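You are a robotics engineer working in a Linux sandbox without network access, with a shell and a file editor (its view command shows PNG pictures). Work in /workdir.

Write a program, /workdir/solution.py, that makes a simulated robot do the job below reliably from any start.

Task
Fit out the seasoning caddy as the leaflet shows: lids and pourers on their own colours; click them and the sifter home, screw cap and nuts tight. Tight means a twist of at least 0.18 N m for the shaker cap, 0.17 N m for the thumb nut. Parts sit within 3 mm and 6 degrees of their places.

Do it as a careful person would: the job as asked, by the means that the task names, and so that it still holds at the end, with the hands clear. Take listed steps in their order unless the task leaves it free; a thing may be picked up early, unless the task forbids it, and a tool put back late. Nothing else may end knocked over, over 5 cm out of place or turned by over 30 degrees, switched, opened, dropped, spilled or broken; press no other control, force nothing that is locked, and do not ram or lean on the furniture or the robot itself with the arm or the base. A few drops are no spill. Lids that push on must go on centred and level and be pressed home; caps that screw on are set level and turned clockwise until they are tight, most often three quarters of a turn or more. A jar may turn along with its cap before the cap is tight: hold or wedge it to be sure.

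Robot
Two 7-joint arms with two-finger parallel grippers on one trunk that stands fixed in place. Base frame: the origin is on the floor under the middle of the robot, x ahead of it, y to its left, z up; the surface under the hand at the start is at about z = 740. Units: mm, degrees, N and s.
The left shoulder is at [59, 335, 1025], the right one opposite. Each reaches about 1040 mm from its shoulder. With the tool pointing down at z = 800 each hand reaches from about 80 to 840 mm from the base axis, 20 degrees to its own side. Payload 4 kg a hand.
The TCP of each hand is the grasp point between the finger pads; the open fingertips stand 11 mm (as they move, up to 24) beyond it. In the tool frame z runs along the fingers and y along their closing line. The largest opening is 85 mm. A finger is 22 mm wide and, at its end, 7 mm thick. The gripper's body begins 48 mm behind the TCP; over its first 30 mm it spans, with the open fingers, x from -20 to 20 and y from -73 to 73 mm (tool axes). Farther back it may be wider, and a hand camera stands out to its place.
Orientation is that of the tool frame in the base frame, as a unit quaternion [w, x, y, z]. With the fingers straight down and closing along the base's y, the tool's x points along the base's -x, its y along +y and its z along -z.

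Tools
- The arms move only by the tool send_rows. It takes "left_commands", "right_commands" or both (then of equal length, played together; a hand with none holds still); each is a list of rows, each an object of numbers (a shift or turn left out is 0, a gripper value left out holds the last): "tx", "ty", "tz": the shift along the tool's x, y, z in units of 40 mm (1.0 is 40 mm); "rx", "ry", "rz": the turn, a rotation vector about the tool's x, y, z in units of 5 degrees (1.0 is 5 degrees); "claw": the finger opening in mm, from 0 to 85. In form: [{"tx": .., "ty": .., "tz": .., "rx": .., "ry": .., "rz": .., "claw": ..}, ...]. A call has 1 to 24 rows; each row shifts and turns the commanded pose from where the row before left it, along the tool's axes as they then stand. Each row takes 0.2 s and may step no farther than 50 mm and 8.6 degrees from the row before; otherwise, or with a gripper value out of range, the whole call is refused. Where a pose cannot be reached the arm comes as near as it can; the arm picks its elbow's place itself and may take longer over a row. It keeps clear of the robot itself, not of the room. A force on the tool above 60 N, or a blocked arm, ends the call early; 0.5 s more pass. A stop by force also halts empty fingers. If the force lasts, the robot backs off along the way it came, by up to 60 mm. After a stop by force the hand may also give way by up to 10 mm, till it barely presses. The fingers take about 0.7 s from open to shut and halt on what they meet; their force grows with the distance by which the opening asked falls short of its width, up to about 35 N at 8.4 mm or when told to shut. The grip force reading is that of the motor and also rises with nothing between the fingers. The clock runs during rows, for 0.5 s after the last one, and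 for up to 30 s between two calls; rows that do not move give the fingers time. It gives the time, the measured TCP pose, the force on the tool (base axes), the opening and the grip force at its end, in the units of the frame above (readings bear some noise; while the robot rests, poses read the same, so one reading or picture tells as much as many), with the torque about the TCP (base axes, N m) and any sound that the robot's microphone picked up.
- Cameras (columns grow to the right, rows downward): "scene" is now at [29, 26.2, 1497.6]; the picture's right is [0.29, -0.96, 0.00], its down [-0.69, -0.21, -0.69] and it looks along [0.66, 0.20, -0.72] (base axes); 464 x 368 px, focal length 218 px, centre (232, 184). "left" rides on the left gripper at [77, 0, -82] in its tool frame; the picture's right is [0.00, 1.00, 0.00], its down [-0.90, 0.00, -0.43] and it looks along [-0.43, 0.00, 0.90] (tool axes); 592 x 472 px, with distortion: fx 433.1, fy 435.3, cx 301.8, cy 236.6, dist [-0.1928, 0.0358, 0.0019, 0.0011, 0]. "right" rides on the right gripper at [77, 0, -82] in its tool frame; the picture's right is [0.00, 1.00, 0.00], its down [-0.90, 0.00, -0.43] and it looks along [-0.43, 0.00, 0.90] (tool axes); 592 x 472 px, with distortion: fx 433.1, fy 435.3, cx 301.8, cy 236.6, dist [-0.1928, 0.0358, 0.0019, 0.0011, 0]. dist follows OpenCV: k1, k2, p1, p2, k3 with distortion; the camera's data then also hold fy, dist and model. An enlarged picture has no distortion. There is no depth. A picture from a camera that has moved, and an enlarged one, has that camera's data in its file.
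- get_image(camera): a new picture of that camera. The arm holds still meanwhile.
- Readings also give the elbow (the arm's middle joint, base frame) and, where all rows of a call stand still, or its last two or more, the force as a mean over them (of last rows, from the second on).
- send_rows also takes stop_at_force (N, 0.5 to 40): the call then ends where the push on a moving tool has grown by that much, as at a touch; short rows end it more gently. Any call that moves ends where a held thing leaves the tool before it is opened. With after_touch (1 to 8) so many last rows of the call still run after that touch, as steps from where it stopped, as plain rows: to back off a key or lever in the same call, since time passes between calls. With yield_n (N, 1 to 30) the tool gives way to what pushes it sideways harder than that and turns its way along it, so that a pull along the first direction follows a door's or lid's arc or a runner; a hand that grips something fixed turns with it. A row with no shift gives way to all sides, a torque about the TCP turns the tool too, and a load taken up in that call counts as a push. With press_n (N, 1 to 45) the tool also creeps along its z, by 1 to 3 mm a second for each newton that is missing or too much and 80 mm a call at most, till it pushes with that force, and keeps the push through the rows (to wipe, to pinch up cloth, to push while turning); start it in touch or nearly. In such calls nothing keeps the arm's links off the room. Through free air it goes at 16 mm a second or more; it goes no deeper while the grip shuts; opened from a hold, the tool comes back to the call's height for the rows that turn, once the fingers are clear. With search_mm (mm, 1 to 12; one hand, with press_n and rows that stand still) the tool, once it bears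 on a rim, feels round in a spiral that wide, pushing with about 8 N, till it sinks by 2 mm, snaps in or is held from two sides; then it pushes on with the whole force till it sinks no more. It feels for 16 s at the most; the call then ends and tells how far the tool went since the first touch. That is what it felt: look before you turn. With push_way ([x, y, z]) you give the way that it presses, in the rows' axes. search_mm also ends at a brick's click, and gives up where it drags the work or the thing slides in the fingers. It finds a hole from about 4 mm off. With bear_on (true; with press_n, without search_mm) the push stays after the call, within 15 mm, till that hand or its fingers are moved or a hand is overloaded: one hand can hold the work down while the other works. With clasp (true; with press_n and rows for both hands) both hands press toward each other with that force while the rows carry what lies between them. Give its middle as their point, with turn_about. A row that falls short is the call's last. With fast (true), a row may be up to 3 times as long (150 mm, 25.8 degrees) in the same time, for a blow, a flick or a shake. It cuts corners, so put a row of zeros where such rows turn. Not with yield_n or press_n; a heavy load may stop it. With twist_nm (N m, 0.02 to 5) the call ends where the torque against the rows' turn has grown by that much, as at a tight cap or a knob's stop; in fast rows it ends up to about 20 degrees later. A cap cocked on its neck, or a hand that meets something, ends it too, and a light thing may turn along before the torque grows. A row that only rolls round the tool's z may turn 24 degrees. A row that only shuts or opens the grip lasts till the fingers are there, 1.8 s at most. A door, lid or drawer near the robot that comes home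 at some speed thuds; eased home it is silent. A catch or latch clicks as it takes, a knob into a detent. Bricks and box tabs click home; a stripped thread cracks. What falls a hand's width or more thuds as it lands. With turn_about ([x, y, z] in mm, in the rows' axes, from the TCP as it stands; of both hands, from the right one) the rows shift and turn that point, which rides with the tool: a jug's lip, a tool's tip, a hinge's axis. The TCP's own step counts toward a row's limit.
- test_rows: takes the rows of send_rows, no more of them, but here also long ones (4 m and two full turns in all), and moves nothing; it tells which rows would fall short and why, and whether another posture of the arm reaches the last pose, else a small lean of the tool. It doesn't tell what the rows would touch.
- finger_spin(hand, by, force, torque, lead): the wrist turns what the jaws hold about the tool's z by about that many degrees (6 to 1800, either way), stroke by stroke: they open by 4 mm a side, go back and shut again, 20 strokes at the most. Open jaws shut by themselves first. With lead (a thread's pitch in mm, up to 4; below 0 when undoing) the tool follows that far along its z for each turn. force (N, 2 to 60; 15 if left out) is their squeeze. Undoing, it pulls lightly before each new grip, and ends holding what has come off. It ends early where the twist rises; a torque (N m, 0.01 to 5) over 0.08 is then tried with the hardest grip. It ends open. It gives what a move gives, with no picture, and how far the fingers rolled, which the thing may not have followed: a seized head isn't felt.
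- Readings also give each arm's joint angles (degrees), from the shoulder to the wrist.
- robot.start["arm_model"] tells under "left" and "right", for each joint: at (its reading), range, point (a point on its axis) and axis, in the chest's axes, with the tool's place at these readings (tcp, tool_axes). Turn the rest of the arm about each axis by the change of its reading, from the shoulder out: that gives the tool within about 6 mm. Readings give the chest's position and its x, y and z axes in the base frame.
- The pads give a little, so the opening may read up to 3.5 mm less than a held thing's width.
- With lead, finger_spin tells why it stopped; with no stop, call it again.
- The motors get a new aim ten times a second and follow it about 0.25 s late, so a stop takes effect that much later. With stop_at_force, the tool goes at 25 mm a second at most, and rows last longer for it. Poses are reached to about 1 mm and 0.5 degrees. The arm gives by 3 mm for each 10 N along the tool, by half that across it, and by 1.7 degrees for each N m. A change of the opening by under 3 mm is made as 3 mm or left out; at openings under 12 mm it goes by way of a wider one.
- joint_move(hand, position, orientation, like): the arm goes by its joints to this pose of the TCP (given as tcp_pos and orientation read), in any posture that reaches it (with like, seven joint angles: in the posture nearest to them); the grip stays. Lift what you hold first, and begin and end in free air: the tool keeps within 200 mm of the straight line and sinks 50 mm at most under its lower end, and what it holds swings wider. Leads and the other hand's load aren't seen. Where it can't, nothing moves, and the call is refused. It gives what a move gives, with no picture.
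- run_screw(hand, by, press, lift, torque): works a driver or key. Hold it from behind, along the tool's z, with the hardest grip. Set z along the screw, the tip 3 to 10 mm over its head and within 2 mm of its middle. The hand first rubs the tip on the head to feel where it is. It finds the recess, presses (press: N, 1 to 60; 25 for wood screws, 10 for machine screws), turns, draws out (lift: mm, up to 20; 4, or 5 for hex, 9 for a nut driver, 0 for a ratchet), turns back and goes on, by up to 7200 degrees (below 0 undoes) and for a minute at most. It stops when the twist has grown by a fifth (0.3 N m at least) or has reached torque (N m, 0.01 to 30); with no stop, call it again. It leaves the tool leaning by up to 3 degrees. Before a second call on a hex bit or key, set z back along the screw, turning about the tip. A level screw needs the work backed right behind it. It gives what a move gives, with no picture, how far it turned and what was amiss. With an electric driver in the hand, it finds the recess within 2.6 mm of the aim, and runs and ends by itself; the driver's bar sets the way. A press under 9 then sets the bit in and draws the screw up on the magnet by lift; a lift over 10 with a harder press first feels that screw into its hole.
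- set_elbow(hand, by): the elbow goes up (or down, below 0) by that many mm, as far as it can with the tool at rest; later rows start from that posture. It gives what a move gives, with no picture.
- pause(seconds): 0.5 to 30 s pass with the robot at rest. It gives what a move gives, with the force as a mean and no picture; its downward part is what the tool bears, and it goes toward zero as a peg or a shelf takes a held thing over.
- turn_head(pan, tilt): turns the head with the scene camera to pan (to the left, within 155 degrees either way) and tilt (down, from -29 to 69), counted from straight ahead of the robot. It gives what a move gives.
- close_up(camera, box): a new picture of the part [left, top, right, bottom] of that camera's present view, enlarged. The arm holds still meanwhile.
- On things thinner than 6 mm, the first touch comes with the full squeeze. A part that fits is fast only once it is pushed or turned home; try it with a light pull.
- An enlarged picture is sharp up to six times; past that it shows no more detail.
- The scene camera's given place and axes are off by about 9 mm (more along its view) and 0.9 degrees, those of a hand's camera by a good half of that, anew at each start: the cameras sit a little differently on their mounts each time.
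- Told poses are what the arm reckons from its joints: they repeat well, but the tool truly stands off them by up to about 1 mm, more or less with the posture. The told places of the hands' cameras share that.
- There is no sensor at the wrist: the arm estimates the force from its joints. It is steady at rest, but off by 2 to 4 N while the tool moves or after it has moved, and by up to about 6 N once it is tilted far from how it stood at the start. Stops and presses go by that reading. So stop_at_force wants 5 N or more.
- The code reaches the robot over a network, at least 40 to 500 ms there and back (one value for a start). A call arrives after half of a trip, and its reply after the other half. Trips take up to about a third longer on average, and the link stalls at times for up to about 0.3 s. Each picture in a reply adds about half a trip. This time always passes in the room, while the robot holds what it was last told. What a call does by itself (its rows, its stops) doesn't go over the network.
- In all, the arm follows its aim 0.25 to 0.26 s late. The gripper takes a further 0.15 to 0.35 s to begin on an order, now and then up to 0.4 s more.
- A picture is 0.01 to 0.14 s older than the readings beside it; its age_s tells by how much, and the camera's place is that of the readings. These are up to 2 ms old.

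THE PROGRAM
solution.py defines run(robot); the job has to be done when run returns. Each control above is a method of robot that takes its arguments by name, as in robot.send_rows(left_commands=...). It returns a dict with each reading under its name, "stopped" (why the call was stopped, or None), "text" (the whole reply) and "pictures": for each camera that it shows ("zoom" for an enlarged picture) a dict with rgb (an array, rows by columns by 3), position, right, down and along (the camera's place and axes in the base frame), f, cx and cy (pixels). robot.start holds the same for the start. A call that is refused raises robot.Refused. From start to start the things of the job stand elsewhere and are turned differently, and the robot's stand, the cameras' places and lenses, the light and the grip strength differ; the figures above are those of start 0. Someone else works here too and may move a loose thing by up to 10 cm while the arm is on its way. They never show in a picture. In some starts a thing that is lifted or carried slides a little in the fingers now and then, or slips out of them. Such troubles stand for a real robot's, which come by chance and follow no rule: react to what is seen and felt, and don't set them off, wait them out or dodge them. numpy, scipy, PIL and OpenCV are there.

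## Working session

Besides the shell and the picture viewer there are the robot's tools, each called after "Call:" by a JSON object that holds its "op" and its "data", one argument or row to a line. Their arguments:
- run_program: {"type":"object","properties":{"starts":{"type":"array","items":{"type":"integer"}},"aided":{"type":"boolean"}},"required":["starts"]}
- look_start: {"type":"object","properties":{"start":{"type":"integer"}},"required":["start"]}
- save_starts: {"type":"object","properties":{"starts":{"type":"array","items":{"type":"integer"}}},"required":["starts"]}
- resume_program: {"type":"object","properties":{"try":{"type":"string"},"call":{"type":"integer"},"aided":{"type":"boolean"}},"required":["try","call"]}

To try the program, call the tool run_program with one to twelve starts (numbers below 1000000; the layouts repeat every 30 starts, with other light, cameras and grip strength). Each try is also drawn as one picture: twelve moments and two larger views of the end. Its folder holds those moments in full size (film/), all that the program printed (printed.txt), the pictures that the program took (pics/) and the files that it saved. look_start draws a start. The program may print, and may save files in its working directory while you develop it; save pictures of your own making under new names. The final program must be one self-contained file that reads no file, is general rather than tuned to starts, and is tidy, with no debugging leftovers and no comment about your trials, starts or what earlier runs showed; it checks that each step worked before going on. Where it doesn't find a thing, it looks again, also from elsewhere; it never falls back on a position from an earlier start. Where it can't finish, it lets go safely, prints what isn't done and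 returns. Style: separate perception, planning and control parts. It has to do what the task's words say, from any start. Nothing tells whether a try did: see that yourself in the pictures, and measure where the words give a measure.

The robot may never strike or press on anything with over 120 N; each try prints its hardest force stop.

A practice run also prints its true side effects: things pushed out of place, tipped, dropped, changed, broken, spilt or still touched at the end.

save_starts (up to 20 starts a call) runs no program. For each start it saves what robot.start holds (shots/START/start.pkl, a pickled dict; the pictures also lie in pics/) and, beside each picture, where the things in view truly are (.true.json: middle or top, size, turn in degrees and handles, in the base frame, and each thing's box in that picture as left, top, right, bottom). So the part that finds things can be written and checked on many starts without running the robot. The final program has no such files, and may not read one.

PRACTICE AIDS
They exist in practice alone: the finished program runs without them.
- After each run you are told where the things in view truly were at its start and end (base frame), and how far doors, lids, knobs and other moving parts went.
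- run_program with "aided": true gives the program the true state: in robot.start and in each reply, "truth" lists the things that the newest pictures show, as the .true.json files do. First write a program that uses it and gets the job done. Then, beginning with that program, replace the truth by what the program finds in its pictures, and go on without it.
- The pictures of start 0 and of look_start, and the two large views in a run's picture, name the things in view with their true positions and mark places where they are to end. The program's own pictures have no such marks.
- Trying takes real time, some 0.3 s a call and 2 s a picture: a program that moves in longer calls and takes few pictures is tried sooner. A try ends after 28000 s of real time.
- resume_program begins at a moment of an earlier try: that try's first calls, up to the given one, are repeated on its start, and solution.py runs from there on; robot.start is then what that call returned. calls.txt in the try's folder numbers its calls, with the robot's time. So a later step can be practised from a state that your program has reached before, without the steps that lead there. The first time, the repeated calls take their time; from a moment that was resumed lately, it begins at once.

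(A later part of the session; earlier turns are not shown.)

```bash
cd /workdir && cat src/c_percept.py
```

```text
# ====================================================================== perception

# hue and its spread, least and most saturation, least and most brightness against the table
COLOURS = {
    'green': (125, 35, 0.22, 1.1, 0.02, 3), 'blue': (216, 20, 0.35, 1.1, 0.02, 3),
    'yellow': (42, 12, 0.55, 1.1, 0.05, 3), 'red': (3, 11, 0.60, 1.1, 0.03, 3),
    'pink': (-7, 14, 0.20, 0.80, 0.05, 3), 'black': (0, 999, -1, 0.25, -1, 0.45),
    'brass': (44, 13, 0.50, 1.1, 0.05, 3),
    'bamboo': (35, 9, 0.34, 0.85, 0.12, 3), 'walnut': (21, 13, 0.22, 0.90, 0.04, 1.1)}

CAMERA = frame((77, 0, -82), rotation(Y * -25.5) @ rotation(Z * 90))   # in the tool frame, as built
UNSEEN = 0.4                               # a mask's value behind the fingers and outside the picture


class View:
    """A hand camera's picture, with the hand's pose and the fingers' opening at that time."""

    def __init__(self, picture, tool, opening, mount):
        self.rgb, self.tool, self.opening = picture['rgb'], tool, opening
        self.pose = tool @ CAMERA @ offset(mount)
        self.focal = np.array([picture['f'], picture.get('fy', picture['f'])])
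        self.centre = np.array([picture['cx'], picture['cy']]) - 0.5
        self.lens = np.zeros(5) if picture.get('dist') is None else np.array(picture['dist'], float)
        self.size = np.array(self.rgb.shape[1::-1])
        self.smooth = cv2.GaussianBlur(np.sqrt(self.rgb.astype(np.float32) * 255), (0, 0), 0.7)
        self.masks, self.hsv = {}, None

    @property
    def eye(self):
        return self.pose[:3, 3]

    def move_by(self, motion):
        self.tool, self.pose = motion @ self.tool, motion @ self.pose

    def project(self, points):
        q = (points - self.eye) @ self.pose[:3, :3]
        depth = np.maximum(q[..., 2], 1)
        x, y = q[..., 0] / depth, q[..., 1] / depth
        k1, k2, p1, p2, k3 = self.lens
        r2 = np.minimum(x * x + y * y, 1.6)
        k = 1 + r2 * (k1 + r2 * (k2 + r2 * k3))
        return np.stack([x * k + 2 * p1 * x * y + p2 * (r2 + 2 * x * x),
                         y * k + 2 * p2 * x * y + p1 * (r2 + 2 * y * y)], -1) * self.focal + self.centre

    def inside(self, pixels, border=4):
        return ((pixels > border) & (pixels < self.size - 1 - border)).all(-1)

    def rays(self, pixels):
        xy = ((pixels - self.centre) / self.focal).reshape(-1, 1, 2)
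        xy = cv2.undistortPoints(xy, np.eye(3), self.lens).reshape(-1, 2)
        return np.hstack([xy, np.ones((len(xy), 1))]) @ self.pose[:3, :3].T

    def on_plane(self, pixels, height):
        rays = self.rays(pixels)
        return self.eye + rays * (height - self.eye[2]) / np.minimum(rays[:, 2:], -0.05)

    def clear_of_fingers(self, points):
        back = inverse(self.tool)
        return ~cut_by_boxes(gripper_model(self.opening)[4:], apply(back, points), apply(back, self.eye), 1.2)

    def mask(self, colour):
        """How well each pixel has that colour, from 0 to 1; the grey table sets the white point."""
        if self.hsv is None:
            image = cv2.GaussianBlur(self.rgb.astype(np.float32), (0, 0), 1.0)
            high, low = image.max(2), image.min(2)
            pale = (high - low < 0.33 * high) & (high >= np.percentile(high, 50)) & (low < 250)
            white = np.median(image[pale], axis=0) if pale.sum() > 2000 else np.full(3, 180, np.float32)
            self.hsv = cv2.split(cv2.cvtColor(image / white, cv2.COLOR_RGB2HSV))
        if colour not in self.masks:
            h, s, v = self.hsv
            if colour == 'dotted':
                size = int(6 * self.focal[0] / (self.eye[2] - TABLE)) // 2 * 2 + 3
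                disc = cv2.getStructuringElement(cv2.MORPH_ELLIPSE, (size, size))
                around = cv2.morphologyEx(v, cv2.MORPH_CLOSE, disc)
                margins = [(0.85 - v / (around + 1e-3)) / 0.2, (around - 0.5) / 0.1]
            elif colour == 'white':
                size = int(50 * self.focal[0] / (self.eye[2] - TABLE))
                around = cv2.morphologyEx(v, cv2.MORPH_OPEN, np.ones((size, size)))
                margins = [(v / (around + 1e-3) - 1.15) / 0.1, (0.22 - s) / 0.1]
            else:
                hue, spread, s0, s1, v0, v1 = COLOURS[colour]
                margins = [(spread - np.abs(nearest_angle(h, hue) - hue)) / 6, (s - s0) / 0.1, (s1 - s) / 0.1,
                           (v - v0) / 0.04, (v1 - v) / 0.1]
            if colour == 'bamboo':
                chroma = np.where(margins[0] > -0.5, s * v, 0)
                size = int(14 * self.focal[0] / (self.eye[2] - TABLE))
                margins.append((chroma / (cv2.dilate(chroma, np.ones((size, size))) + 1e-3) - 0.7) / 0.4)
                margins.append((chroma - 0.22) / 0.1)
            mask = np.clip(np.min(margins, axis=0) + 0.5, 0, 1).astype(np.float32)
            for corners in gripper_model(self.opening)[4:]:
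                outline = self.project(apply(self.tool, box_points(corners + [[-1], [1]], 10)))
                cv2.fillConvexPoly(mask, cv2.convexHull(outline.astype(np.int32)), UNSEEN)
            self.masks[colour] = mask
        return self.masks[colour]

    def colour_at(self, colour, points):
        """The mask's value where the points appear."""
        uv = self.project(points).astype(np.float32)
        flat = uv.reshape(len(uv), -1, 2)
        values = [cv2.remap(self.mask(colour), part, None, cv2.INTER_LINEAR, borderValue=UNSEEN)
                  for part in np.array_split(flat, len(flat) // 30000 + 1)]
        return np.vstack(values).reshape(uv.shape[:-1])

    def edges_across(self, pixels, normals, reach):
        """For each pixel the strongest edges along its normal: their offsets and their weights."""
        along = normals[:, ::-1] * (-1, 1)
        steps = np.arange(-np.ceil(reach) - 1, np.ceil(reach) + 1.1, 0.5)
        grid = pixels[:, None] + normals[:, None] * steps[:, None]
        profile = sum(cv2.remap(self.smooth, (grid + k * along[:, None]).astype(np.float32), None, cv2.INTER_LINEAR,
                                borderMode=cv2.BORDER_REPLICATE) for k in (-2, -1, 0, 1, 2)) / 5
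        slope = np.linalg.norm(profile[:, 2:] - profile[:, :-2], axis=2)
        a, b, c = slope[:, :-2], slope[:, 1:-1], slope[:, 2:]
        place = steps[2:-2] + 0.25 * (a - c) / np.minimum(a - 2 * b + c, -1e-6)
        weight = np.where((b >= a) & (b > c), b * b / (b * b + 36), 0)
        best = np.argsort(-weight, axis=1)[:, :int(np.clip(reach / 2, 3, 8))]
        return np.take_along_axis(place, best, 1), np.take_along_axis(weight, best, 1)


def tool_of(picture):
    """The hand's pose that follows from the place given for its camera."""
    u, _, vt = np.linalg.svd(np.array([picture['right'], picture['down'], picture['along']], float).T)
    return frame(picture['position'], u @ vt) @ inverse(CAMERA)


def hidden(eye, points, things, margin=1.0):
    """Which of the points lie behind one of the things."""
    behind = np.zeros(len(points), bool)
    for thing in things:
        back = inverse(thing.pose)
        local, local_eye = apply(back, points), apply(back, eye)
        near = ~behind & cut_by_boxes(bounds(thing.model)[None], local, local_eye, margin)
        behind[near] = thing.model.hides(local[near], local_eye, margin)
    return behind


def visible_contour(view, model, pose, others):
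    """The model's edge points and their directions that the view shows, in the base frame."""
    points, tangents = model.contour(apply(inverse(pose), view.eye))
    points, tangents = apply(pose, points), tangents @ pose[:3, :3].T
    seen = view.inside(view.project(points)) & view.clear_of_fingers(points)
    seen[seen] = ~hidden(view.eye, points[seen], others)
    return points[seen], tangents[seen]


class EdgeFit:
    """The edges near a model's contour, and how the contour moves with each unknown."""

    def __init__(self):
        self.blocks = []

    def add(self, view, points, tangents, motions, spread):
        """motions: the points' motion per unknown, each scaled to that unknown's present doubt."""
        if len(points) < 4:
            return
        pixels = view.project(points)
        normals = unit(view.project(points + 0.1 * tangents) - pixels)[:, ::-1] * (1, -1)
        jacobian = np.stack([((view.project(points + 0.01 * m) - pixels) * normals).sum(1) * 100 for m in motions], 1)
        reach = np.clip(2.5 * np.percentile(np.linalg.norm(jacobian * spread, axis=1), 90), 3, 60)
        place, weight = view.edges_across(pixels, normals, reach)
        pad = ((0, 0), (0, 8 - place.shape[1]))
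        scale = np.maximum(1, 0.25 * view.focal[0] / np.linalg.norm(points - view.eye, axis=1))[:, None]
        self.blocks.append((jacobian / scale, np.pad(place, pad) / scale, np.pad(weight, pad)))

    def solve(self, at, spread):
        """The best step of the unknowns (in units of their prior doubt), and the share of edges met."""
        if not self.blocks:
            return 0 * at, 0.0
        jacobian, place, weight = (np.vstack(part) for part in zip(*self.blocks))
        rows = np.arange(len(place))

        def match(step, width):
            miss = place - (jacobian @ step)[:, None]
            agreement = weight * np.exp(-0.5 * (miss / width) ** 2)
            best = agreement.argmax(1)
            return miss[rows, best], agreement[rows, best]

        def descend(step, widths):
            for width in widths:
                miss, agreement = match(step, width)
                weighted = jacobian.T * agreement * 0.3 / width ** 2
                step = step + np.linalg.solve(weighted @ jacobian + np.eye(len(at)), weighted @ miss - at - step)
            return 0.3 * match(step, 0.8)[1].sum() - 0.5 * ((at + step) ** 2).sum(), step

        coarse = max(0.8, 0.15 * np.percentile(np.linalg.norm(jacobian * spread, axis=1), 80))
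        starts = np.zeros((1, len(at)))
        if coarse > 0.8 or spread > 0.9:
            trials = np.random.default_rng(0).uniform(-2.2, 2.2, (400 * len(at), len(at))) * spread
            few = rows[::len(rows) // 200 + 1]
            miss = place[few].astype(np.float32) - (trials @ jacobian[few].T).astype(np.float32)[..., None]
            score = (weight[few].astype(np.float32) * np.exp(-0.5 * (miss / coarse) ** 2)).max(2).sum(1)
            starts = np.vstack([starts, trials[np.argsort(-score)[:10]]])
        widths = np.geomspace(coarse * 1.3, 0.7, 8)
        step = max((descend(start, widths) for start in starts), key=lambda result: result[0])[1]
        return step, float(match(step, 1.0)[1].mean())


def motions_about(points, about, doubt):
    """How points move for each shift along, and each turn about, the axes of a frame."""
    axes, arm = about[:3, :3].T, points - about[:3, 3]
    ways = [np.tile(axis, (len(points), 1)) for axis in axes] + [np.radians(np.cross(axis, arm)) for axis in axes]
    return [way * size for way, size in zip(ways, doubt) if size > 0]


def fit_pose(model, pose, views, doubt, others=(), about=None):
    """Lays a model's edges onto the pictures. Returns its pose and the share of edges that were met.

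    doubt: how far the pose may be off, as three shifts and three turns in the frame `about`.
    """
    about = frame(pose[:3, 3]) if about is None else about
    doubt = np.array(doubt, float)
    unknowns, result, support = np.zeros((doubt > 0).sum()), pose, 0.0
    for spread in (1.0, 0.25, 0.05):
        fit = EdgeFit()
        for view in views:
            points, tangents = visible_contour(view, model, result, others)
            centre = shifted(about, apply(result @ inverse(pose), about[:3, 3]) - about[:3, 3])
            fit.add(view, points, tangents, motions_about(points, centre, doubt), spread)
        step, support = fit.solve(unknowns, spread)
        unknowns = unknowns + step
        six = np.zeros(6)
        six[doubt > 0] = unknowns * doubt[doubt > 0]
        result = about @ offset(six) @ inverse(about) @ pose
    return result, support


def remeasure(thing, view, doubt, others):
    """A thing's pose after a slide on what it rests on, and the share of edges that bear it out."""
    joined = thing.joined()
    model = Assembly([(part.model, inverse(thing.pose) @ part.pose) for part in [thing, *joined]])
    spin = 0 if isinstance(thing.model, Lathe) and thing.is_upright else doubt / 3
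    return fit_pose(model, thing.pose, [view], (doubt, doubt, 0, 0, 0, spin),
                    [other for other in others if other not in joined], frame(thing.middle))


def divider_seen(view, divider, pose, others, sinkings):
    """A divider's pose in a view from the side, where it may be that much lower than thought, or tipped."""
    guesses = [shifted(pose, -Z * sunk) for sunk in sinkings]
    guesses += [turned(pose, pose[:3, 1] * tip, pose[:3, 3] + Z * 32) for tip in (-5, 5)]
    doubt, middle = (4.5, 0.7, 2.5, 1, 2, 0.3), frame(Z * DIVIDER_HEIGHT / 2)
    fits = [fit_pose(divider.model, guess, [view], doubt, others, guess @ middle) for guess in guesses]
    note('divider', *[(round(s, 2), (inverse(pose) @ p)[:3, 3].round(1).tolist(), round(rotation_vector((inverse(pose) @ p)[:3, :3])[1], 1).item()) for p, s in fits])
    return max(fits, key=lambda fit: fit[1])


def calibrate(views, tray_pose, tray_doubt, mount):
    """Finds how a camera sits on its hand, and the tray's pose, from views of the tray from all sides."""
    tray_doubt, mount_doubt = np.array(tray_doubt, float), np.array([4, 4, 8, 0.6, 0.6, 0.6])
    tray_six, mount_six, result = np.zeros(6), np.array(mount, float), tray_pose
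    for spread in (1.0, 0.5, 0.2, 0.1, 0.03):
        fit = EdgeFit()
        for view in views:
            view.pose = view.tool @ CAMERA @ offset(mount_six)
            points, tangents = visible_contour(view, TRAY, result, ())
            fit.add(view, points, tangents, motions_about(points, frame(result[:3, 3]), tray_doubt)
                    + [-m for m in motions_about(points, view.pose, mount_doubt)], spread)
        free = tray_doubt > 0
        step, support = fit.solve(np.hstack([tray_six[free] / tray_doubt[free], mount_six / mount_doubt]), spread)
        tray_six[free] += step[:4] * tray_doubt[free]
        mount_six += step[4:] * mount_doubt
        result = shifted(turned(tray_pose, tray_six[3:], tray_pose[:3, 3]), tray_six[:3])
    return mount_six, result, support


def colour_template(model, axes):
    """Points inside a part's coloured piece, and two rings just outside it, for the part turned by axes."""
    patch = model.patch @ axes.T
    core = model.patch[np.random.default_rng(0).choice(len(patch), 48)]
    middle = (model.patch.min(0) + model.patch.max(0)) / 2
    core = (core + np.clip(middle - core, -2, 2)) @ axes.T
    hull = patch[ConvexHull(patch[:, :2]).vertices] * (1, 1, 0)
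    rim = np.vstack([np.linspace(a, b, int(np.linalg.norm(b - a) / 2) + 1) for a, b in zip(hull, np.roll(hull, -1, 0))])
    rim = rim[np.linspace(0, len(rim) - 1, 24).astype(int)]
    rim = rim + 5 * unit(np.cross(np.roll(rim, -1, 0) - np.roll(rim, 1, 0), Z))
    return core, np.stack([rim + Z * patch[:, 2].min(), rim + Z * patch[:, 2].max()])
< truncated lines 275-305 >
...2].max() if thing.colour == 'dotted' else (patch[:, 2].min() + patch[:, 2].max()) / 2
    spots = view.on_plane(np.stack([columns, rows], 1).astype(float), base + level)[:, :2]
    if near is not None:
        spots = spots[np.linalg.norm(spots - near[:2], axis=1) < within]
    pitch = 1.0 if thing.colour == 'dotted' else np.clip(np.ptp(patch[:, 1]) / 14, 3, 10)
    spots = np.unique(np.round(spots / pitch), axis=0) * pitch
    if not len(spots):
        return []
    positions = np.hstack([spots, np.full((len(spots), 1), base)])
    yaws = [0] if is_round else np.arange(0, 180, 3)
    scores = np.array([colour_scores(view, thing, rotation(Z * yaw), positions) for yaw in yaws])
    score, yaw = scores.max(0), np.array(yaws)[scores.argmax(0)]
    found, least = [], max(0.15, 0.5 * score.max())
    while score.max() > least and len(found) < 5:
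        best = score.argmax()
        doubt = (pitch / 2 + 2, pitch / 2 + 2, 0, 0, 0, 0 if is_round else 2)
        pose, support = fit_pose(thing.model, standing(positions[best], yaw[best]), [view], doubt, others)
        found.append((support * colour_scores(view, thing, pose[:3, :3], pose[None, :3, 3])[0], pose))
        score[np.linalg.norm(positions - positions[best], axis=1) < 22] = 0
    return sorted(found, key=lambda item: -item[0])


def overlaps(thing, pose, other):
    """Whether a thing at that pose would take up the place of another."""
    if other.model in (TRAY, PLATE, RACK, LEAFLET):
        return False
    inside = apply(inverse(other.pose) @ pose, thing.model.patch)
    low, high = other.model.patch.min(0) - 3, other.model.patch.max(0) + 3
    if isinstance(other.model, Lathe):
        return (np.hypot(inside[:, 0], inside[:, 1]) < other.model.radius - 3).any()
    return ((inside > low) & (inside < high))[:, :2].all(1).mean() > 0.15


def like(thing, pose):
    """Of the poses that look the same as this upright one, that which is turned most like the thing was."""
    if thing.pose is None:
        return pose
    if isinstance(thing.model, Lathe):
        return frame(pose[:3, 3], thing.pose[:3, :3])
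    return pose if pose[:3, 0] @ thing.pose[:3, 0] > 0 else pose @ standing((0, 0, 0), 180)


def identify(views, wanted, known, near=None, within=0.0):
    """Gives each wanted thing that shows in the views its pose; the surest sightings are taken first."""
    kinds = {(thing.model, thing.colour): thing for thing in wanted}
    found = [(merit, kind, pose) for kind, thing in kinds.items() for view in views
             for merit, pose in sightings(view, thing, thing.base, known, near, within)]
    placed = []
    for merit, kind, pose in sorted(found, key=lambda item: -item[0]):
        thing = next((t for t in wanted if (t.model, t.colour) == kind and t not in placed), None)
        if thing and merit > 0.33 and not any(overlaps(thing, pose, other) for other in [*known, *placed]):
            note('found', thing.name, merit, pose[:3, 3], heading(pose[:3, 0]))
            thing.pose = like(thing, pose)
            placed.append(thing)
    return placed


def faces_front(view, tray_pose):
    """Whether the brass plate lies on the side that the tray's pose takes for the front."""
    plate = np.array([(x, -y, WALL) for x in range(-24, 25, 6) for y in (73, 76)], float)
    front, back = (view.colour_at('walnut', apply(tray_pose, plate * (1, s, 1))[None]).mean() for s in (1, -1))
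    return front < back + 0.2


def find_leaflet(views, behind):
    """The pose of the leaflet, which leans on its stand somewhere behind a spot; None if the views don't show it."""
    def fit(guess):
        pose, support = fit_pose(LEAFLET, guess, views, (10, 10, 0, 0, 0, 4))
        return sum(len(visible_contour(view, LEAFLET, pose, ())[0]) for view in views) * (support - 0.4), pose

    guesses = [standing(behind + (x, y, 6), yaw) @ frame(axes=rotation(Y * 30))
               for x in range(20, 221, 40) for y in range(-200, 201, 40) for yaw in (-12, 0, 12)]
    likeliest = sorted(map(fit, guesses), key=lambda result: -result[0])[:6]
    merit, pose = max((fit(pose) for _, pose in likeliest), key=lambda result: result[0])
    note('leaflet', merit, pose[:3, 3] - behind, pose[:3, 3], heading(pose[:3, 1]) - 90)
    return pose if merit > 20 else None


def tray_guesses(view, tray):
    """Poses that a tray which has been moved may have, filled or not; the likeliest first."""
    sides = [line((-109, y, WALL), (109, y, WALL), 12) for y in (74, -74)]
    ends = [line((x * end, -y, WALL), (x * end, y, WALL), 8)
            for end in (1, -1) for x, y in ((109, 74), (125, 12), (160, 12))]
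    rim = np.vstack(sides + ends)
    outside = np.vstack([line((-109, y, 0), (109, y, 0), 12) for y in (100, -100)]
                        + [[(150 * s, 45 * t, 0)] * 4 for s, t in SIDES])
    shifts = np.stack(np.meshgrid(*[np.arange(-130, 131, 5.0)] * 2, 0), -1).reshape(-1, 1, 3)
    poses = [turned(tray.pose, Z * yaw, tray.position) for yaw in range(-30, 31, 3)]
    scores = np.array([view.colour_at('walnut', shifts + apply(pose, rim)).mean(1)
                       - view.colour_at('walnut', shifts + apply(pose, outside)).mean(1) for pose in poses])
    return [shifted(poses[yaw], shifts[scores[yaw].argmax(), 0]) for yaw in np.argsort(-scores.max(1))[:3]]


class Outline:
    """What a view tells of a thing's outline near a spot: where its colour shows, and where it could."""

    def __init__(self, view, thing, known, spot):
        reach = np.linalg.norm(np.ptp(np.vstack(thing.model.lumps), axis=0)) / 2 + 18
        distance = np.linalg.norm(spot - view.eye)
        self.view, self.size = view, 72 if reach < 70 else 110
        self.pitch = 2 * reach * view.focal[0] / distance / self.size
        self.corner = view.project(spot) - self.pitch * self.size / 2
        pixels = self.corner + self.pitch * np.indices((self.size, self.size)).reshape(2, -1).T[:, ::-1]
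        rays = unit(view.rays(pixels))
        in_front, far = (view.eye + rays * depth for depth in (distance - 8, 2 * distance))
        colour = view.colour_at(tint(thing), far[:, None])[:, 0]
        telling = view.inside(pixels) & view.clear_of_fingers(far) & ~hidden(view.eye, in_front, known)
        telling &= ~((colour > 0.3) & hidden(view.eye, far, lookalikes(thing, known), 2.0))
        self.weight = telling.reshape(self.size, -1).astype(np.float32)
        self.colour = self.weight * colour.reshape(self.size, -1)

    def agreement(self, model, poses):
        """For each pose, the area that outline and colour share, and the area of both together."""
        corners = [np.einsum('nij,kj->nki', poses[:, :3, :3], lump) + poses[:, None, :3, 3] for lump in model.lumps]
        corners = [np.round((self.view.project(c) - self.corner) / self.pitch * 8).astype(np.int32) for c in corners]
        shared, covered = np.zeros((2, len(poses)))
        for index in range(len(poses)):
            canvas = np.zeros((self.size, self.size), np.float32)
            for lump in corners:
                cv2.fillConvexPoly(canvas, cv2.convexHull(lump[index]), 1, shift=3)
            shared[index], covered[index] = np.vdot(canvas, self.colour), np.vdot(canvas, self.weight)
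        return shared, covered + 0.6 * (self.colour.sum() - shared) + 1


def tint(thing):
    return 'white' if thing.colour == 'dotted' else thing.colour


def lookalikes(thing, known):
    """The known things that may show this one's colour."""
    kin = next((group for group in (('yellow', 'brass', 'bamboo'), ('red', 'pink')) if thing.colour in group), ())
    return [other for other in known if other.colour in (thing.colour, 'printed', *kin)]


def clues(view, thing, known):
    """The spots where a view shows a thing's colour that the known things don't account for, the likeliest first."""
    rows, columns = np.nonzero(view.mask(tint(thing)) > 0.5)
    if not len(rows):
        return []
    on_table = view.on_plane(np.stack([columns, rows], 1).astype(float), TABLE)
    spare = ~hidden(view.eye, on_table, lookalikes(thing, known), 3.0)
    image = np.zeros(view.rgb.shape[:2], np.uint8)
    image[rows[spare], columns[spare]] = 1
    image = cv2.morphologyEx(image, cv2.MORPH_OPEN, np.ones((3, 3)))
    _, _, stats, centres = cv2.connectedComponentsWithStats(cv2.morphologyEx(image, cv2.MORPH_CLOSE, np.ones((7, 7))))
    sides = np.sort(np.ptp(np.vstack(thing.model.lumps), axis=0))
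    shares = stats[1:, cv2.CC_STAT_AREA] * ((view.eye[2] - TABLE) / view.focal[0]) ** 2 / (0.75 * sides[1] * sides[2])
    return [view.on_plane(centres[1:][index][None], TABLE + 20)[0]
            for index in np.argsort(np.abs(np.log(shares))) if 0.15 < shares[index] < 4]


def middle_of_colour(views, thing, known, spot):
    """The middle of the space near a spot that has the thing's colour in all views."""
    reach = np.ptp(np.vstack(thing.model.lumps), axis=0).max() / 2 + 25
    across, heights = np.linspace(-reach, reach, 25), np.arange(TABLE - 20, TABLE + 130, 5)
    grid = np.stack(np.meshgrid(spot[0] + across, spot[1] + across, heights), -1).reshape(-1, 3)
    weight = np.ones(len(grid))
    for view in views:
        weight *= view.colour_at(tint(thing), grid[:, None])[:, 0] + 0.03
        likely = weight > 0.01
        beyond = view.eye + 2 * (grid[likely] - view.eye)
        weight[likely] *= np.where(hidden(view.eye, beyond, lookalikes(thing, known), 2.0), 0.25, 1)
    weight = weight ** 3 + 1e-30
    return weight @ grid / weight.sum()


class Hunt:
    """Finds the pose of a thing that lies anyhow near a spot: by its outline in several views, then by its edges."""

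    def __init__(self, views, thing, known, spot):
        self.views, self.model, self.known = views, thing.model, known
        self.corners = np.vstack(thing.model.lumps)
        self.centre = frame((self.corners.min(0) + self.corners.max(0)) / 2)
        self.middle = middle_of_colour(views, thing, known, spot)
        self.outlines = [Outline(view, thing, known, self.middle) for view in views]
        self.random = np.random.default_rng(0)

    def overlap(self, poses):
        poses = np.array(poses)
        shared, whole = np.sum([outline.agreement(self.model, poses) for outline in self.outlines], axis=0)
        sunk = TABLE - (poses[:, 2, :3] @ self.corners.T + poses[:, 2, 3:]).min(1)
        return shared / whole - 0.01 * np.maximum(sunk - 1, 0)

    def nudged(self, pose, six):
        return pose @ self.centre @ offset(six) @ inverse(self.centre)

    def first_guesses(self):
        """The few attitudes that cover the colour best and differ from each other."""
        is_round = isinstance(self.model, Lathe)
        poses = [frame(self.middle, rotation(Z * yaw) @ rotation(X * roll)) @ inverse(self.centre)
                 for roll in range(0, 181, 30) for yaw in range(0, 360, 360 if is_round and roll % 180 == 0 else 15)]
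        picked, axes = [], [2] if is_round else [0, 2]
        for index in np.argsort(-self.overlap(poses)):
            if all(np.abs(np.diag(poses[index][:3, :3].T @ other[:3, :3])[axes]).min() < 0.85 for other in picked):
                picked.append(poses[index])
        return picked[:5]

    def climb(self, pose):
        """A random search for the best overlap nearby."""
        scale = (4, 4, 5, 12, 12, 0) if isinstance(self.model, Lathe) else (14, 5, 5, 12, 7, 7)
        for spread in np.geomspace(1.1, 0.15, 9):
            steps = self.random.normal(size=(36, 6)) * spread * scale
            scores = self.overlap([self.nudged(pose, step) for step in steps])
            best = steps[np.argsort(-scores)]
            poses = [self.nudged(pose, step) for step in (0 * best[0], best[0], best[:6].mean(0), 2 * best[:6].mean(0))]
            pose = poses[np.argmax(self.overlap(poses))]
        return pose

    def candidates(self):
        """Rough poses, with those that have the same outline."""
        rough = [self.climb(pose) for pose in self.first_guesses()]
        rough = [rough[index] for index in np.argsort(-self.overlap(rough))[:3]]
        if self.model is HANDLE:
            level = standing((rough[0] @ self.centre)[:3, 3], heading(rough[0][:3, 0])) @ inverse(self.centre)
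            rolled = [self.nudged(level, (0, 0, 0, roll, 0, 0)) for roll in range(-105, 106, 15)]
            return [pose for pose in rolled if apply(pose, HANDLE.cloud)[:, 2].min() > TABLE - 20] or rough
        return rough + [self.climb(self.nudged(pose, (0, 0, 0, 180, 0, 0))) for pose in rough]

    def best(self):
        """The likeliest pose and its merit, from 0 to 1."""
        doubt, results = (2, 2, 2, 5, 5, 0) if isinstance(self.model, Lathe) else (2.5, 2, 3, 5, 2, 2), []
        for pose in self.candidates():
            for _ in range(2):
                pose, support = fit_pose(self.model, pose, self.views, doubt, self.known, pose @ self.centre)
            count = sum(len(visible_contour(view, self.model, pose, self.known)[0]) for view in self.views)
            share = max(self.overlap([pose])[0], 0)
            results.append((count * (support - 0.25) * share ** 2, settled(self.model, pose), support * share))
        return max(results, key=lambda result: result[0])[1:]


def settled(model, pose):
    """A found pose, made exact where the part plainly stands, lies level or rests on the table."""
    middle, axes, up = bounds(model).mean(0), pose[:3, :3], pose[2, :3]
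    is_round = isinstance(model, Lathe)
    for face in (Z, -Z, unit(up * (1, 1, 0)) if is_round else Y * np.sign(up[1])):
        if angle_between(face, up) < 6:
            axes = rotation(swing(axes @ face, Z)) @ axes
    if is_round:
        axes = rotation(Z * heading(axes[:, 2])) @ rotation(Y * angle_between(axes[:, 2], Z))
    pose = frame(apply(pose, middle) - axes @ middle, axes)
    gap = apply(pose, model.cloud)[:, 2].min() - TABLE
    return shifted(pose, -Z * gap) if gap < 3.5 else pose


def likely_spots(views, thing, known, near, ground):
    """The clues on the table in all views, without repeats; those that are close to `near` come earlier."""
    spots = []
    for rank in sorted([(index + np.linalg.norm((spot - near)[:2]) / 50, *spot) for view in views
                        for index, spot in enumerate(clues(view, thing, known)) if ground.may_bear(spot)]):
        if all(np.linalg.norm(rank[1:] - spot) > 25 for spot in spots):
            spots.append(np.array(rank[1:]))
    return spots


def find_anyhow(views, thing, known, near, ground):
    """The likeliest pose of a thing that may lie anyhow and anywhere in the views, and its merit."""
    hunts = [Hunt(views, thing, known, spot) for spot in [*likely_spots(views, thing, known, near, ground)[:8], near]]
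    hunts.sort(key=lambda hunt: -hunt.overlap(hunt.first_guesses()[:1])[0])
    results = [(pose, merit) for pose, merit in (hunt.best() for hunt in hunts[:3]) if ground.may_bear(pose[:3, 3])]
    return max(results, key=lambda result: result[1], default=(None, 0.0))
```

```bash
cd /workdir && sed -n 272,308p src/c_percept.py; cat dev/lib.py
```

```text
    rim = rim[np.linspace(0, len(rim) - 1, 24).astype(int)]
    rim = rim + 5 * unit(np.cross(np.roll(rim, -1, 0) - np.roll(rim, 1, 0), Z))
    return core, np.stack([rim + Z * patch[:, 2].min(), rim + Z * patch[:, 2].max()])


def colour_scores(view, thing, axes, positions):
    """How well the colour fills the part's outline, and no more than that, at each of the positions."""
    def seen(points):
        return view.colour_at(thing.colour, positions.reshape(-1, *[1] * (points.ndim - 1), 3) + points)

    if thing.colour == 'dotted':
        holes, between = (np.vstack([circle(int(r * 3)) * r for r in radii]) + Z * SIFTER.height
                          for radii in ((6.7, 12.8), (9.8, 17, 18.5)))
        return 2 * seen(holes @ axes.T).mean(1) - 4 * seen(between @ axes.T).mean(1)
    core, halo = colour_template(thing.model, axes)
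    score = seen(core).mean(1) * (1 - seen(halo).min(1).mean(1))
    patch = thing.model.patch
    if isinstance(thing.model, Solid) and thing.model is not TRAY:
        end = patch[patch[:, 0] > patch[:, 0].max() - 2]
        for side in (1, -1):
            tips = np.array([(side * end[:, 0].max(), 0, z) for z in (end[:, 2].min(), end[:, 2].max())])
            within, beyond = (seen((tips + X * side * step) @ axes.T) for step in (-7, 7))
            score = score * (0.5 + 0.5 * within.mean(1) * (1 - beyond.min(1)))
    return score


def sightings(view, thing, base, others=(), near=None, within=0.0):
    """Where a thing that stands at the height `base` may be in a view, as (merit, pose), the best first."""
    patch = thing.model.patch
    is_round = isinstance(thing.model, Lathe)
    rows, columns = np.nonzero(view.mask(thing.colour) > 0.5)
    if not len(rows):
        return []
    level = patch[:, 2].max() if thing.colour == 'dotted' else (patch[:, 2].min() + patch[:, 2].max()) / 2
    spots = view.on_plane(np.stack([columns, rows], 1).astype(float), base + level)[:, :2]
    if near is not None:
        spots = spots[np.linalg.norm(spots - near[:2], axis=1) < within]
import glob,pickle,time,sys,os
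def note(*a): pass
exec(''.join(open(f).read() for f in sorted(glob.glob('/workdir/src/[a-e]_*.py'))))
np.set_printoptions(suppress=True,precision=2,linewidth=170)
def load(f,six=np.zeros(6)):
    p,(P,R),w=pickle.load(open(f,'rb'))
    v=View(p,tool_of(p),w,np.array(six,float)); v.bias=v.tool[:3,3]-P; v.dR=rotation_vector(R.T@v.tool[:3,:3])
    return v
def overlay(v,items,others=()):
    im=v.rgb[...,::-1].copy()
    for model,pose in items:
        P,_=visible_contour(v,model,pose,others)
        for u in v.project(P): cv2.circle(im,tuple(np.round(u*16).astype(int)),9,(255,255,0),-1,cv2.LINE_AA,4)
    return im
def sheet(ims,out,cols=3,scale=1):
    ims=[cv2.resize(i,(int(592*scale),int(472*scale)),interpolation=cv2.INTER_AREA) for i in ims]
    while len(ims)%cols: ims.append(np.zeros_like(ims[0]))
    cv2.imwrite(out,np.vstack([np.hstack(ims[i:i+cols]) for i in range(0,len(ims),cols)]))
MODELS=[TRAY,HANDLE,LONG_DIVIDER,SHORT_DIVIDER,SHORT_DIVIDER,CRUET,CRUET,SHAKER,POURER,POURER,SIFTER,CAP,POT,POT,POT,LID,LID,LID,NUT,NUT]
COLS='walnut walnut bamboo bamboo bamboo black green red black green dotted red blue pink yellow blue pink yellow brass brass'.split()
def rec(run,n):
    d=pickle.load(open(f'/workdir/runs/{run}/v/{n:03d}.pkl','rb')); rgb=cv2.imread(f'/workdir/runs/{run}/v/{n:03d}.png')[...,::-1].copy()
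    v=View(dict(rgb=rgb,f=d['focal'][0],fy=d['focal'][1],cx=d['centre'][0]+.5,cy=d['centre'][1]+.5,dist=d['lens']),d['tool'],d['opening'],d['mount'])
    v.things=[Thing(str(i),m,c) for i,(m,c) in enumerate(zip(MODELS,COLS))]
    for t,p in zip(v.things,d['poses']): t.pose=p
    v.load=d['load']; v.grip=d['grip']
    if v.load is not None: v.things[v.load].pose=v.tool@v.grip
    return v
```

```bash
cd /workdir && sed -n 1,330p src/f_job.py
```

```text
# ====================================================================== the job: getting about, finding, carrying

LOOKOUTS = {'left': [(680, 200), (560, 500), (720, 500)], 'right': [(780, -130), (560, -130)]}
MORE_LOOKOUTS = {'left': [(500, 200), (580, 720), (760, 650)], 'right': [(560, -380), (780, -380), (520, 40)]}
FAINT, SURE = 0.18, 0.27                   # merits of a pose that a hunt has found


class Workplace:
    """The two hands and the things on the table: finds the things, picks them up and puts them down."""

    def __init__(self, robot):
        self.link = Link(robot)
        self.hands = {side: Hand(self.link, side) for side in ('left', 'right')}
        self.left, self.right = self.hands.values()
        self.tray, self.handle = Thing('tray', TRAY, 'walnut'), Thing('handle', HANDLE, 'walnut')
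        self.long = Thing('long divider', LONG_DIVIDER, 'bamboo')
        self.shorts = [Thing('short divider', SHORT_DIVIDER, 'bamboo') for _ in range(2)]
        self.back_row = [Thing('black cruet', CRUET, 'black'), Thing('green cruet', CRUET, 'green'),
                         Thing('shaker', SHAKER, 'red')]
        self.stoppers = [Thing('black pourer', POURER, 'black'), Thing('green pourer', POURER, 'green'),
                         Thing('sifter', SIFTER, 'dotted')]
        self.cap = Thing('cap', CAP, 'red')
        self.pots, self.lids = ([Thing(f'{colour} {name}', model, colour) for colour in ('blue', 'pink', 'yellow')]
                                for name, model in (('pot', POT), ('lid', LID)))
        self.nuts = [Thing('thumb nut', NUT, 'brass') for _ in range(2)]
        self.things = [self.tray, self.handle, self.long, *self.shorts, *self.back_row, *self.stoppers, self.cap,
                       *self.pots, *self.lids, *self.nuts]
        self.rack, self.leaflet = Thing('rack', RACK, 'bamboo'), Thing('leaflet', LEAFLET, 'printed')
        self.plate, self.ground = Thing('name plate', PLATE, 'brass'), None

    def known(self, *but):
        """The things whose places are known, but for these and those in the hands."""
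        held = [hand.load for hand in self.hands.values()]
        return [thing for thing in [*self.things, self.plate, self.rack, self.leaflet]
                if thing.pose is not None and not thing.is_lost and thing not in [*but, *held]]

    def obstacles(self, *but):
        return obstacle_points(self.known(*but))

    # ---------------------------------------------------------------- getting about

    def travel(self, hand, goal, opening=None):
        """Like fly, but the other hand makes room first, and an arm that is wound up gets unwound."""
        other = self.hands[OTHER[hand.side]]
        if other.load is None:
            self.park(other)
        if hand.load is None and hand.is_wound_up:
            self.park(hand)
        self.fly(hand, goal, opening)

    def fly(self, hand, goal, opening=None):
        """Takes a hand over the things to a pose; an arm that gets into a tangle starts afresh."""
        step = 25 if hand.load else 45
        for _ in range(2):
            bodies = hand.bodies(max(hand.opening, opening or 0))
            way = plan_way(hand.side, hand.aim, goal, bodies, self.obstacles(), self.ground)
            if way[0][2, 3] > hand.aim[2, 3] + 1:
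                hand.glide(way[0], step)
            hand.glide(way[-1], step, via=way[1:-1], claw=opening)
            if hand.is_at(way[-1], 12) and (hand.load or not hand.is_flipped):
                return hand.is_at(goal, 2.5) or hand.go(goal, step)
            note('UNFOLD', hand.read('joint angles'))
            hand.unfold(parking(hand.side))
        raise Trouble(f'the {hand.side} hand fell short of its goal')

    def park(self, hand):
        if not hand.is_at(parking(hand.side), 20):
            self.fly(hand, parking(hand.side))
        if hand.load is None and hand.is_wound_up:
            note('UNWIND', hand.side, hand.read('joint angles'))
            with contextlib.suppress(Trouble):             # it can do most of its work that way, too
                hand.unfold(parking(hand.side))

    def look_down(self, hand, spot, height=440):
        self.travel(hand, camera_over(hand.side, spot, height), None if hand.load else 85)
        return hand.look()

    # ---------------------------------------------------------------- finding things

    def take_stock(self):
        """Surveys the table; afresh, if that fails."""
        for _ in range(2):
            try:
                return self.survey()
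            except Trouble as trouble:
                print(f'Setback with the survey: {trouble}.')
                self.plate.unmount()
                for thing in [*self.things, self.plate]:
                    thing.pose = None
        return self.survey()

    def survey(self):
        """Finds the tray, sets both cameras right by it, and finds all the parts."""
        view = self.find_tray()
        middle = self.tray.position + Z * WALL
        ahead = bearing('left', middle)
        self.set_camera(self.left, (5, 5, 0.5, 0, 0, 1),
                        [frame(middle + Z * 135, pointing(ahead + yaw)) for yaw in (300, 210, 120, 30)]
                        + [camera_toward(middle, 280, pointing(ahead + 70, -20)), camera_over('left', middle, 330)])
        views = [view] + [self.look_down(self.left, spot) for spot in LOOKOUTS['left'][1:]]
        view.pose = view.tool @ CAMERA @ offset(self.left.mount)
        self.park(self.left)
        ahead = bearing('right', middle)
        self.set_camera(self.right, (0.7, 0.7, 0.5, 0, 0, 0.1),
                        [camera_toward(middle, 380, pointing(ahead - 35, -15)),
                         camera_toward(middle, 260, pointing(ahead - 150, 35)),
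                         camera_toward(middle, 400, pointing(ahead - 180, 50)),
                         camera_toward(middle, 260, pointing(ahead - 205, 40))])
        views += [self.look_down(self.right, spot) for spot in LOOKOUTS['right']]
        self.plate.pose = self.tray.pose
        self.plate.mount_on(self.tray)
        identify(views, [thing for thing in self.things if thing.pose is None], self.known())
        self.ground = Ground(self.known())
        for thing in self.things:
            if thing.pose is None:
                self.search(thing)
        self.ground = Ground(self.things)
        self.shorts.sort(key=lambda short: np.linalg.norm(short.position - self.long.position))
        along = np.cross(self.shorts[0].position - self.long.position, Z) @ self.shorts[0].pose[:3, 0]
        self.rack.pose = self.shorts[0].pose @ standing(-Z * RACK_FLOOR, 0 if along > 0 else 180)
        self.leaflet.pose = find_leaflet(views, self.handle.position)

    def find_tray(self):
        """Returns the view that showed it."""
        for side, spot in self.lookouts():
            view = self.look_down(self.hands[side], spot)
            if identify([view], [self.tray], self.known(self.tray)):
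                if not faces_front(view, self.tray.pose):
                    self.tray.pose = self.tray.pose @ standing((0, 0, 0), 180)
                return view
        raise Trouble('the tray was not found')

    def set_camera(self, hand, tray_doubt, poses):
        views, shifts = [], []
        for pose in poses:
            hand.move(pose, 45)
            views.append(hand.look())
            shifts.append(views[-1].tool[:3, 3] - hand.pose[:3, 3])
        hand.camera_shift = hand.camera_shift + np.mean(shifts, axis=0)
        for view in views:
            view.tool = shifted(view.tool, -np.mean(shifts, axis=0))
        pose = shifted(self.tray.pose, Z * (TABLE - self.tray.position[2]))
        mount = hand.mount
        for _ in range(3):
            mount, found, support = calibrate(views, pose, tray_doubt, mount)
            pose = found if hand is self.left else pose
        note('camera', hand.side, mount, hand.camera_shift, found[:3, 3], heading(found[:3, 0]), support)
        if support < 0.5:
            raise Trouble(f'the {hand.side} camera could not be set by the tray')
        hand.mount, self.tray.pose = mount, shifted(pose, Z * (TABLE - pose[2, 3]))

    def lookouts(self, near=None):
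        """Places to look down from, each with its hand; from `near` outward, if that is given."""
        spots = [(side, spot) for table in (LOOKOUTS, MORE_LOOKOUTS) for side in table for spot in table[side]]
        if near is None:
            return spots
        return [(nearest_side(near), near[:2]), *sorted(spots, key=lambda item: np.linalg.norm(item[1] - near[:2]))]

    def search(self, thing):
        """Looks for a thing where it was last, then from one lookout after another, and follows up each clue."""
        last, visited, best = None if thing.pose is None else thing.middle, [], (None, FAINT)
        for side, spot in self.lookouts(last):
            view = self.look_down(self.hands[side], spot)
            if last is None and identify([view], [thing], self.known()):
                return
            self.refresh(self.tray, view, 5.0)
            near = np.array([*spot, TABLE]) if last is None else last
            spots = likely_spots([view], thing, self.known(thing), near, self.ground)
            for clue in spots[:3] + ([] if last is None else [last * (1, 1, 0) + Z * (TABLE + 20)]):
                if all(np.linalg.norm(clue - other) > 60 for other in visited):
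                    visited.append(clue)
                    best = max(best, self.hunt(thing, clue), key=lambda result: result[1])
                if best[1] > SURE:
                    break
            if best[1] > SURE or len(visited) > 7:
                break
        if best[0] is None:
            raise Trouble(f'the {thing.name} was not found')
        thing.pose, thing.base, thing.is_lost = best[0], best[0][2, 3], False

    def hunt(self, thing, spot):
        """Looks at a spot from several sides, and again if the thing shows elsewhere.

        Returns the thing's likeliest pose, and its merit.
        """
        distance = 270 + np.ptp(thing.model.cloud, axis=0).max() / 3
        for _ in range(2):
            hand, views = self.hands[nearest_side(spot)], []
            for pose in viewpoints(hand.side, spot, distance, self.known(thing)):
                self.travel(hand, pose, 85)
                views.append(hand.look())
            pose, merit = find_anyhow(views, thing, self.known(thing), spot, self.ground)
            note('hunt', thing.name, spot, len(views), merit, *([] if pose is None else [pose[:3, 3], angle_between(pose[:3, 2], Z)]), truth_near(thing))
            if merit < FAINT:
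                break
            aimed_at, spot = spot, apply(pose, thing.model.patch.mean(0))
            if np.linalg.norm((spot - aimed_at)[:2]) < 70:
                break
        return pose, merit

    def refresh(self, thing, view, doubt=3.0, least=0.35):
        """Measures anew where a resting thing is. Returns whether the view shows it there."""
        others = self.known(thing)
        for hand in self.hands.values():
            if hand.load not in (None, thing):
                hand.load.pose = hand.pose @ hand.grip
                others.append(hand.load)
        pose, support = remeasure(thing, view, doubt, others)
        note('refresh', thing.name, pose[:3, 3] - thing.position, heading((pose @ inverse(thing.pose))[:3, 0]), support)
        if support < (0.5 if thing is self.tray else least):
            return False
        thing.move_to(pose)
        return True

    def check_tray(self):
        """Measures the tray from above, with a hand that holds something if there is one. Returns the view."""
        hand = self.right if self.right.load else self.left
        view = self.look_down(hand, self.tray.position, 400 if hand.load else 320)
        if not self.refresh(self.tray, view, 5.0) and not self.refresh(self.tray, view, 12.0):
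            for pose in tray_guesses(view, self.tray):
                self.tray.move_to(pose)
                if self.refresh(self.tray, view, 5.0):
                    return self.look_down(hand, self.tray.position, 400 if hand.load else 320)
            raise Trouble('the tray is not where it was')
        return view

    # ---------------------------------------------------------------- taking and bringing

    def take(self, thing, goal, sides, leans):
        """Grips a thing in a way that suits its goal. Returns the hand and the goal, turned as planned."""
        for _ in range(8):
            was_sought = thing.is_lost
            if thing.is_lost:
                self.search(thing)
            plan = thing.is_upright and plan_transfer(thing, goal, self.obstacles(thing), sides, leans)
            if not plan:
                self.rescue(thing)
            elif self.pick(thing, plan[0], was_sought):
                return self.hands[plan[0].side], plan[1]
        raise Trouble(f'the {thing.name} could not be gripped')

    def pick(self, thing, grasp, is_sure):
        """Comes to a thing, looks at it once more, grips and lifts it. Returns whether that worked."""
        hand, before, others = self.hands[grasp.side], thing.position, self.known(thing)
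        note('pick', thing.name, grasp.side, grasp.width, coordinates(grasp.side, thing.pose @ grasp.pose))
        self.travel(hand, backed_off(thing.pose @ grasp.pose, 80), grasp.opening)
        view = hand.look()
        is_seen = (self.refresh(thing, view, 2.5, 0.55)
                   or thing.is_upright and identify([view], [thing], others, before, 25)
                   or self.refresh(thing, view, 2.5))
        thing.is_lost = not (is_seen or is_sure)
        if thing.is_lost or np.linalg.norm(thing.position - before) > 6:
            return False
        tool = thing.pose @ grasp.pose
        hand.go(backed_off(tool, 45))
        if not hand.move(tool, 6, stop_at_force=10) or np.linalg.norm(hand.pose[:3, 3] - tool[:3, 3]) < 3:
            hand.claw(0)
            note('grip', hand.opening, hand.read('grip_force'))
            if hand.holds(grasp):
                view = hand.look()
                self.refresh(thing, view, 1.5, 0.45)
                hand.take_on(thing, grasp, inverse(view.tool) @ thing.pose, thing.pose)
                note('held', (hand.grip @ grasp.pose)[:3, 3])
                hand.go(shifted(hand.aim, Z * 25), 8)
                return True
            hand.claw(grasp.opening)
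        hand.move(backed_off(tool, 80), 15)
        thing.is_lost = True
        return False

    def bring(self, hand, goal, target, entry):
        """Carries the held thing to `entry` mm over its goal, which rides with the target. Returns the goal."""
        local = inverse(target.pose) @ goal
        for is_last in (False, True):
            outlook = shifted(backed_off(target.pose @ local @ inverse(hand.grip), 60 + entry / 2), Z * entry / 2)
            lift = max(lift_needed(boxes, outlook @ at, self.obstacles(), 4) for boxes, at in hand.bodies(hand.opening))
            self.travel(hand, shifted(outlook, Z * max(lift, 0)))
            hand.check_load()
            if self.refresh(target, hand.look(), 4.0 if target is self.tray else 2.0, 0.43) or is_last:
                break
            self.refresh(target, self.check_tray())
        goal = target.pose @ local
        over = shifted(goal, Z * entry) @ inverse(hand.grip)
        hand.go(shifted(over, Z * max(0, hand.aim[2, 3] - over[2, 3])), 15)
        hand.go(over, 10)
        for _ in range(3):
            miss = inverse(goal) @ hand.pose @ hand.grip
            note('miss', miss[:3, 3] - Z * entry, rotation_vector(miss[:3, :3]))
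            if np.linalg.norm(miss[:2, 3]) < 0.8 and np.linalg.norm(rotation_vector(miss[:3, :3])) < 0.8:
                break
            hand.go(shifted(over, Z * 4), 4)
            hand.go(over, 2)
        return goal

    def lower(self, hand, goal, slack=3.5, depth=1.5):
        """Lowers the held thing till it rests, no more than `slack` over its goal. Returns its pose."""
        seat = goal @ inverse(hand.grip)
        if not hand.move(shifted(seat, Z * 5), 5, touching=True, stop_at_force=10):
            hand.move(hand.pressing(seat, depth), 1.5, touching=True, stop_at_force=10)
        height = (hand.pose @ hand.grip)[2, 3] - goal[2, 3]
        note('down', (hand.pose @ hand.grip - goal)[:3, 3], hand.read('force'))
        hand.check_load()
        if height > slack:
            raise Trouble(f'the {hand.load.name} did not go down')
        return shifted(goal, Z * height)

    def release(self, hand, pose):
        """Opens the fingers and draws the hand back to where it sees the thing."""
        hand.claw(min(hand.grasp.opening, hand.grasp.width + 10))
        hand.load.pose, hand.load.base, hand.load = pose, pose[2, 3], None
        hand.move(backed_off(hand.aim, 30), 8)
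        hand.move(backed_off(hand.aim, 50), 25)

    def put_down(self, hand, pose):
        self.travel(hand, shifted(pose, Z * 25) @ inverse(hand.grip))
        self.lower(hand, pose, 99, 5)
        self.release(hand, pose)

    # ---------------------------------------------------------------- things that have fallen

    def rescue(self, thing):
        """Stands a thing up on free table, or comes a step closer to that."""
        for hand in self.hands.values():
            self.park(hand)
        for play in (14, 7):
            planner = RescuePlanner(thing, self.obstacles(thing), self.ground, play)
            plan = next((plan for plan in planner.plans() if self.is_in_reach(thing, plan)), None)
            if plan:
                note('rescue', thing.name, play, plan.rest[:3, 3], plan.rest[2, 2], plan.meeting is not None)
                hand = self.hands[plan.pick.side]
```

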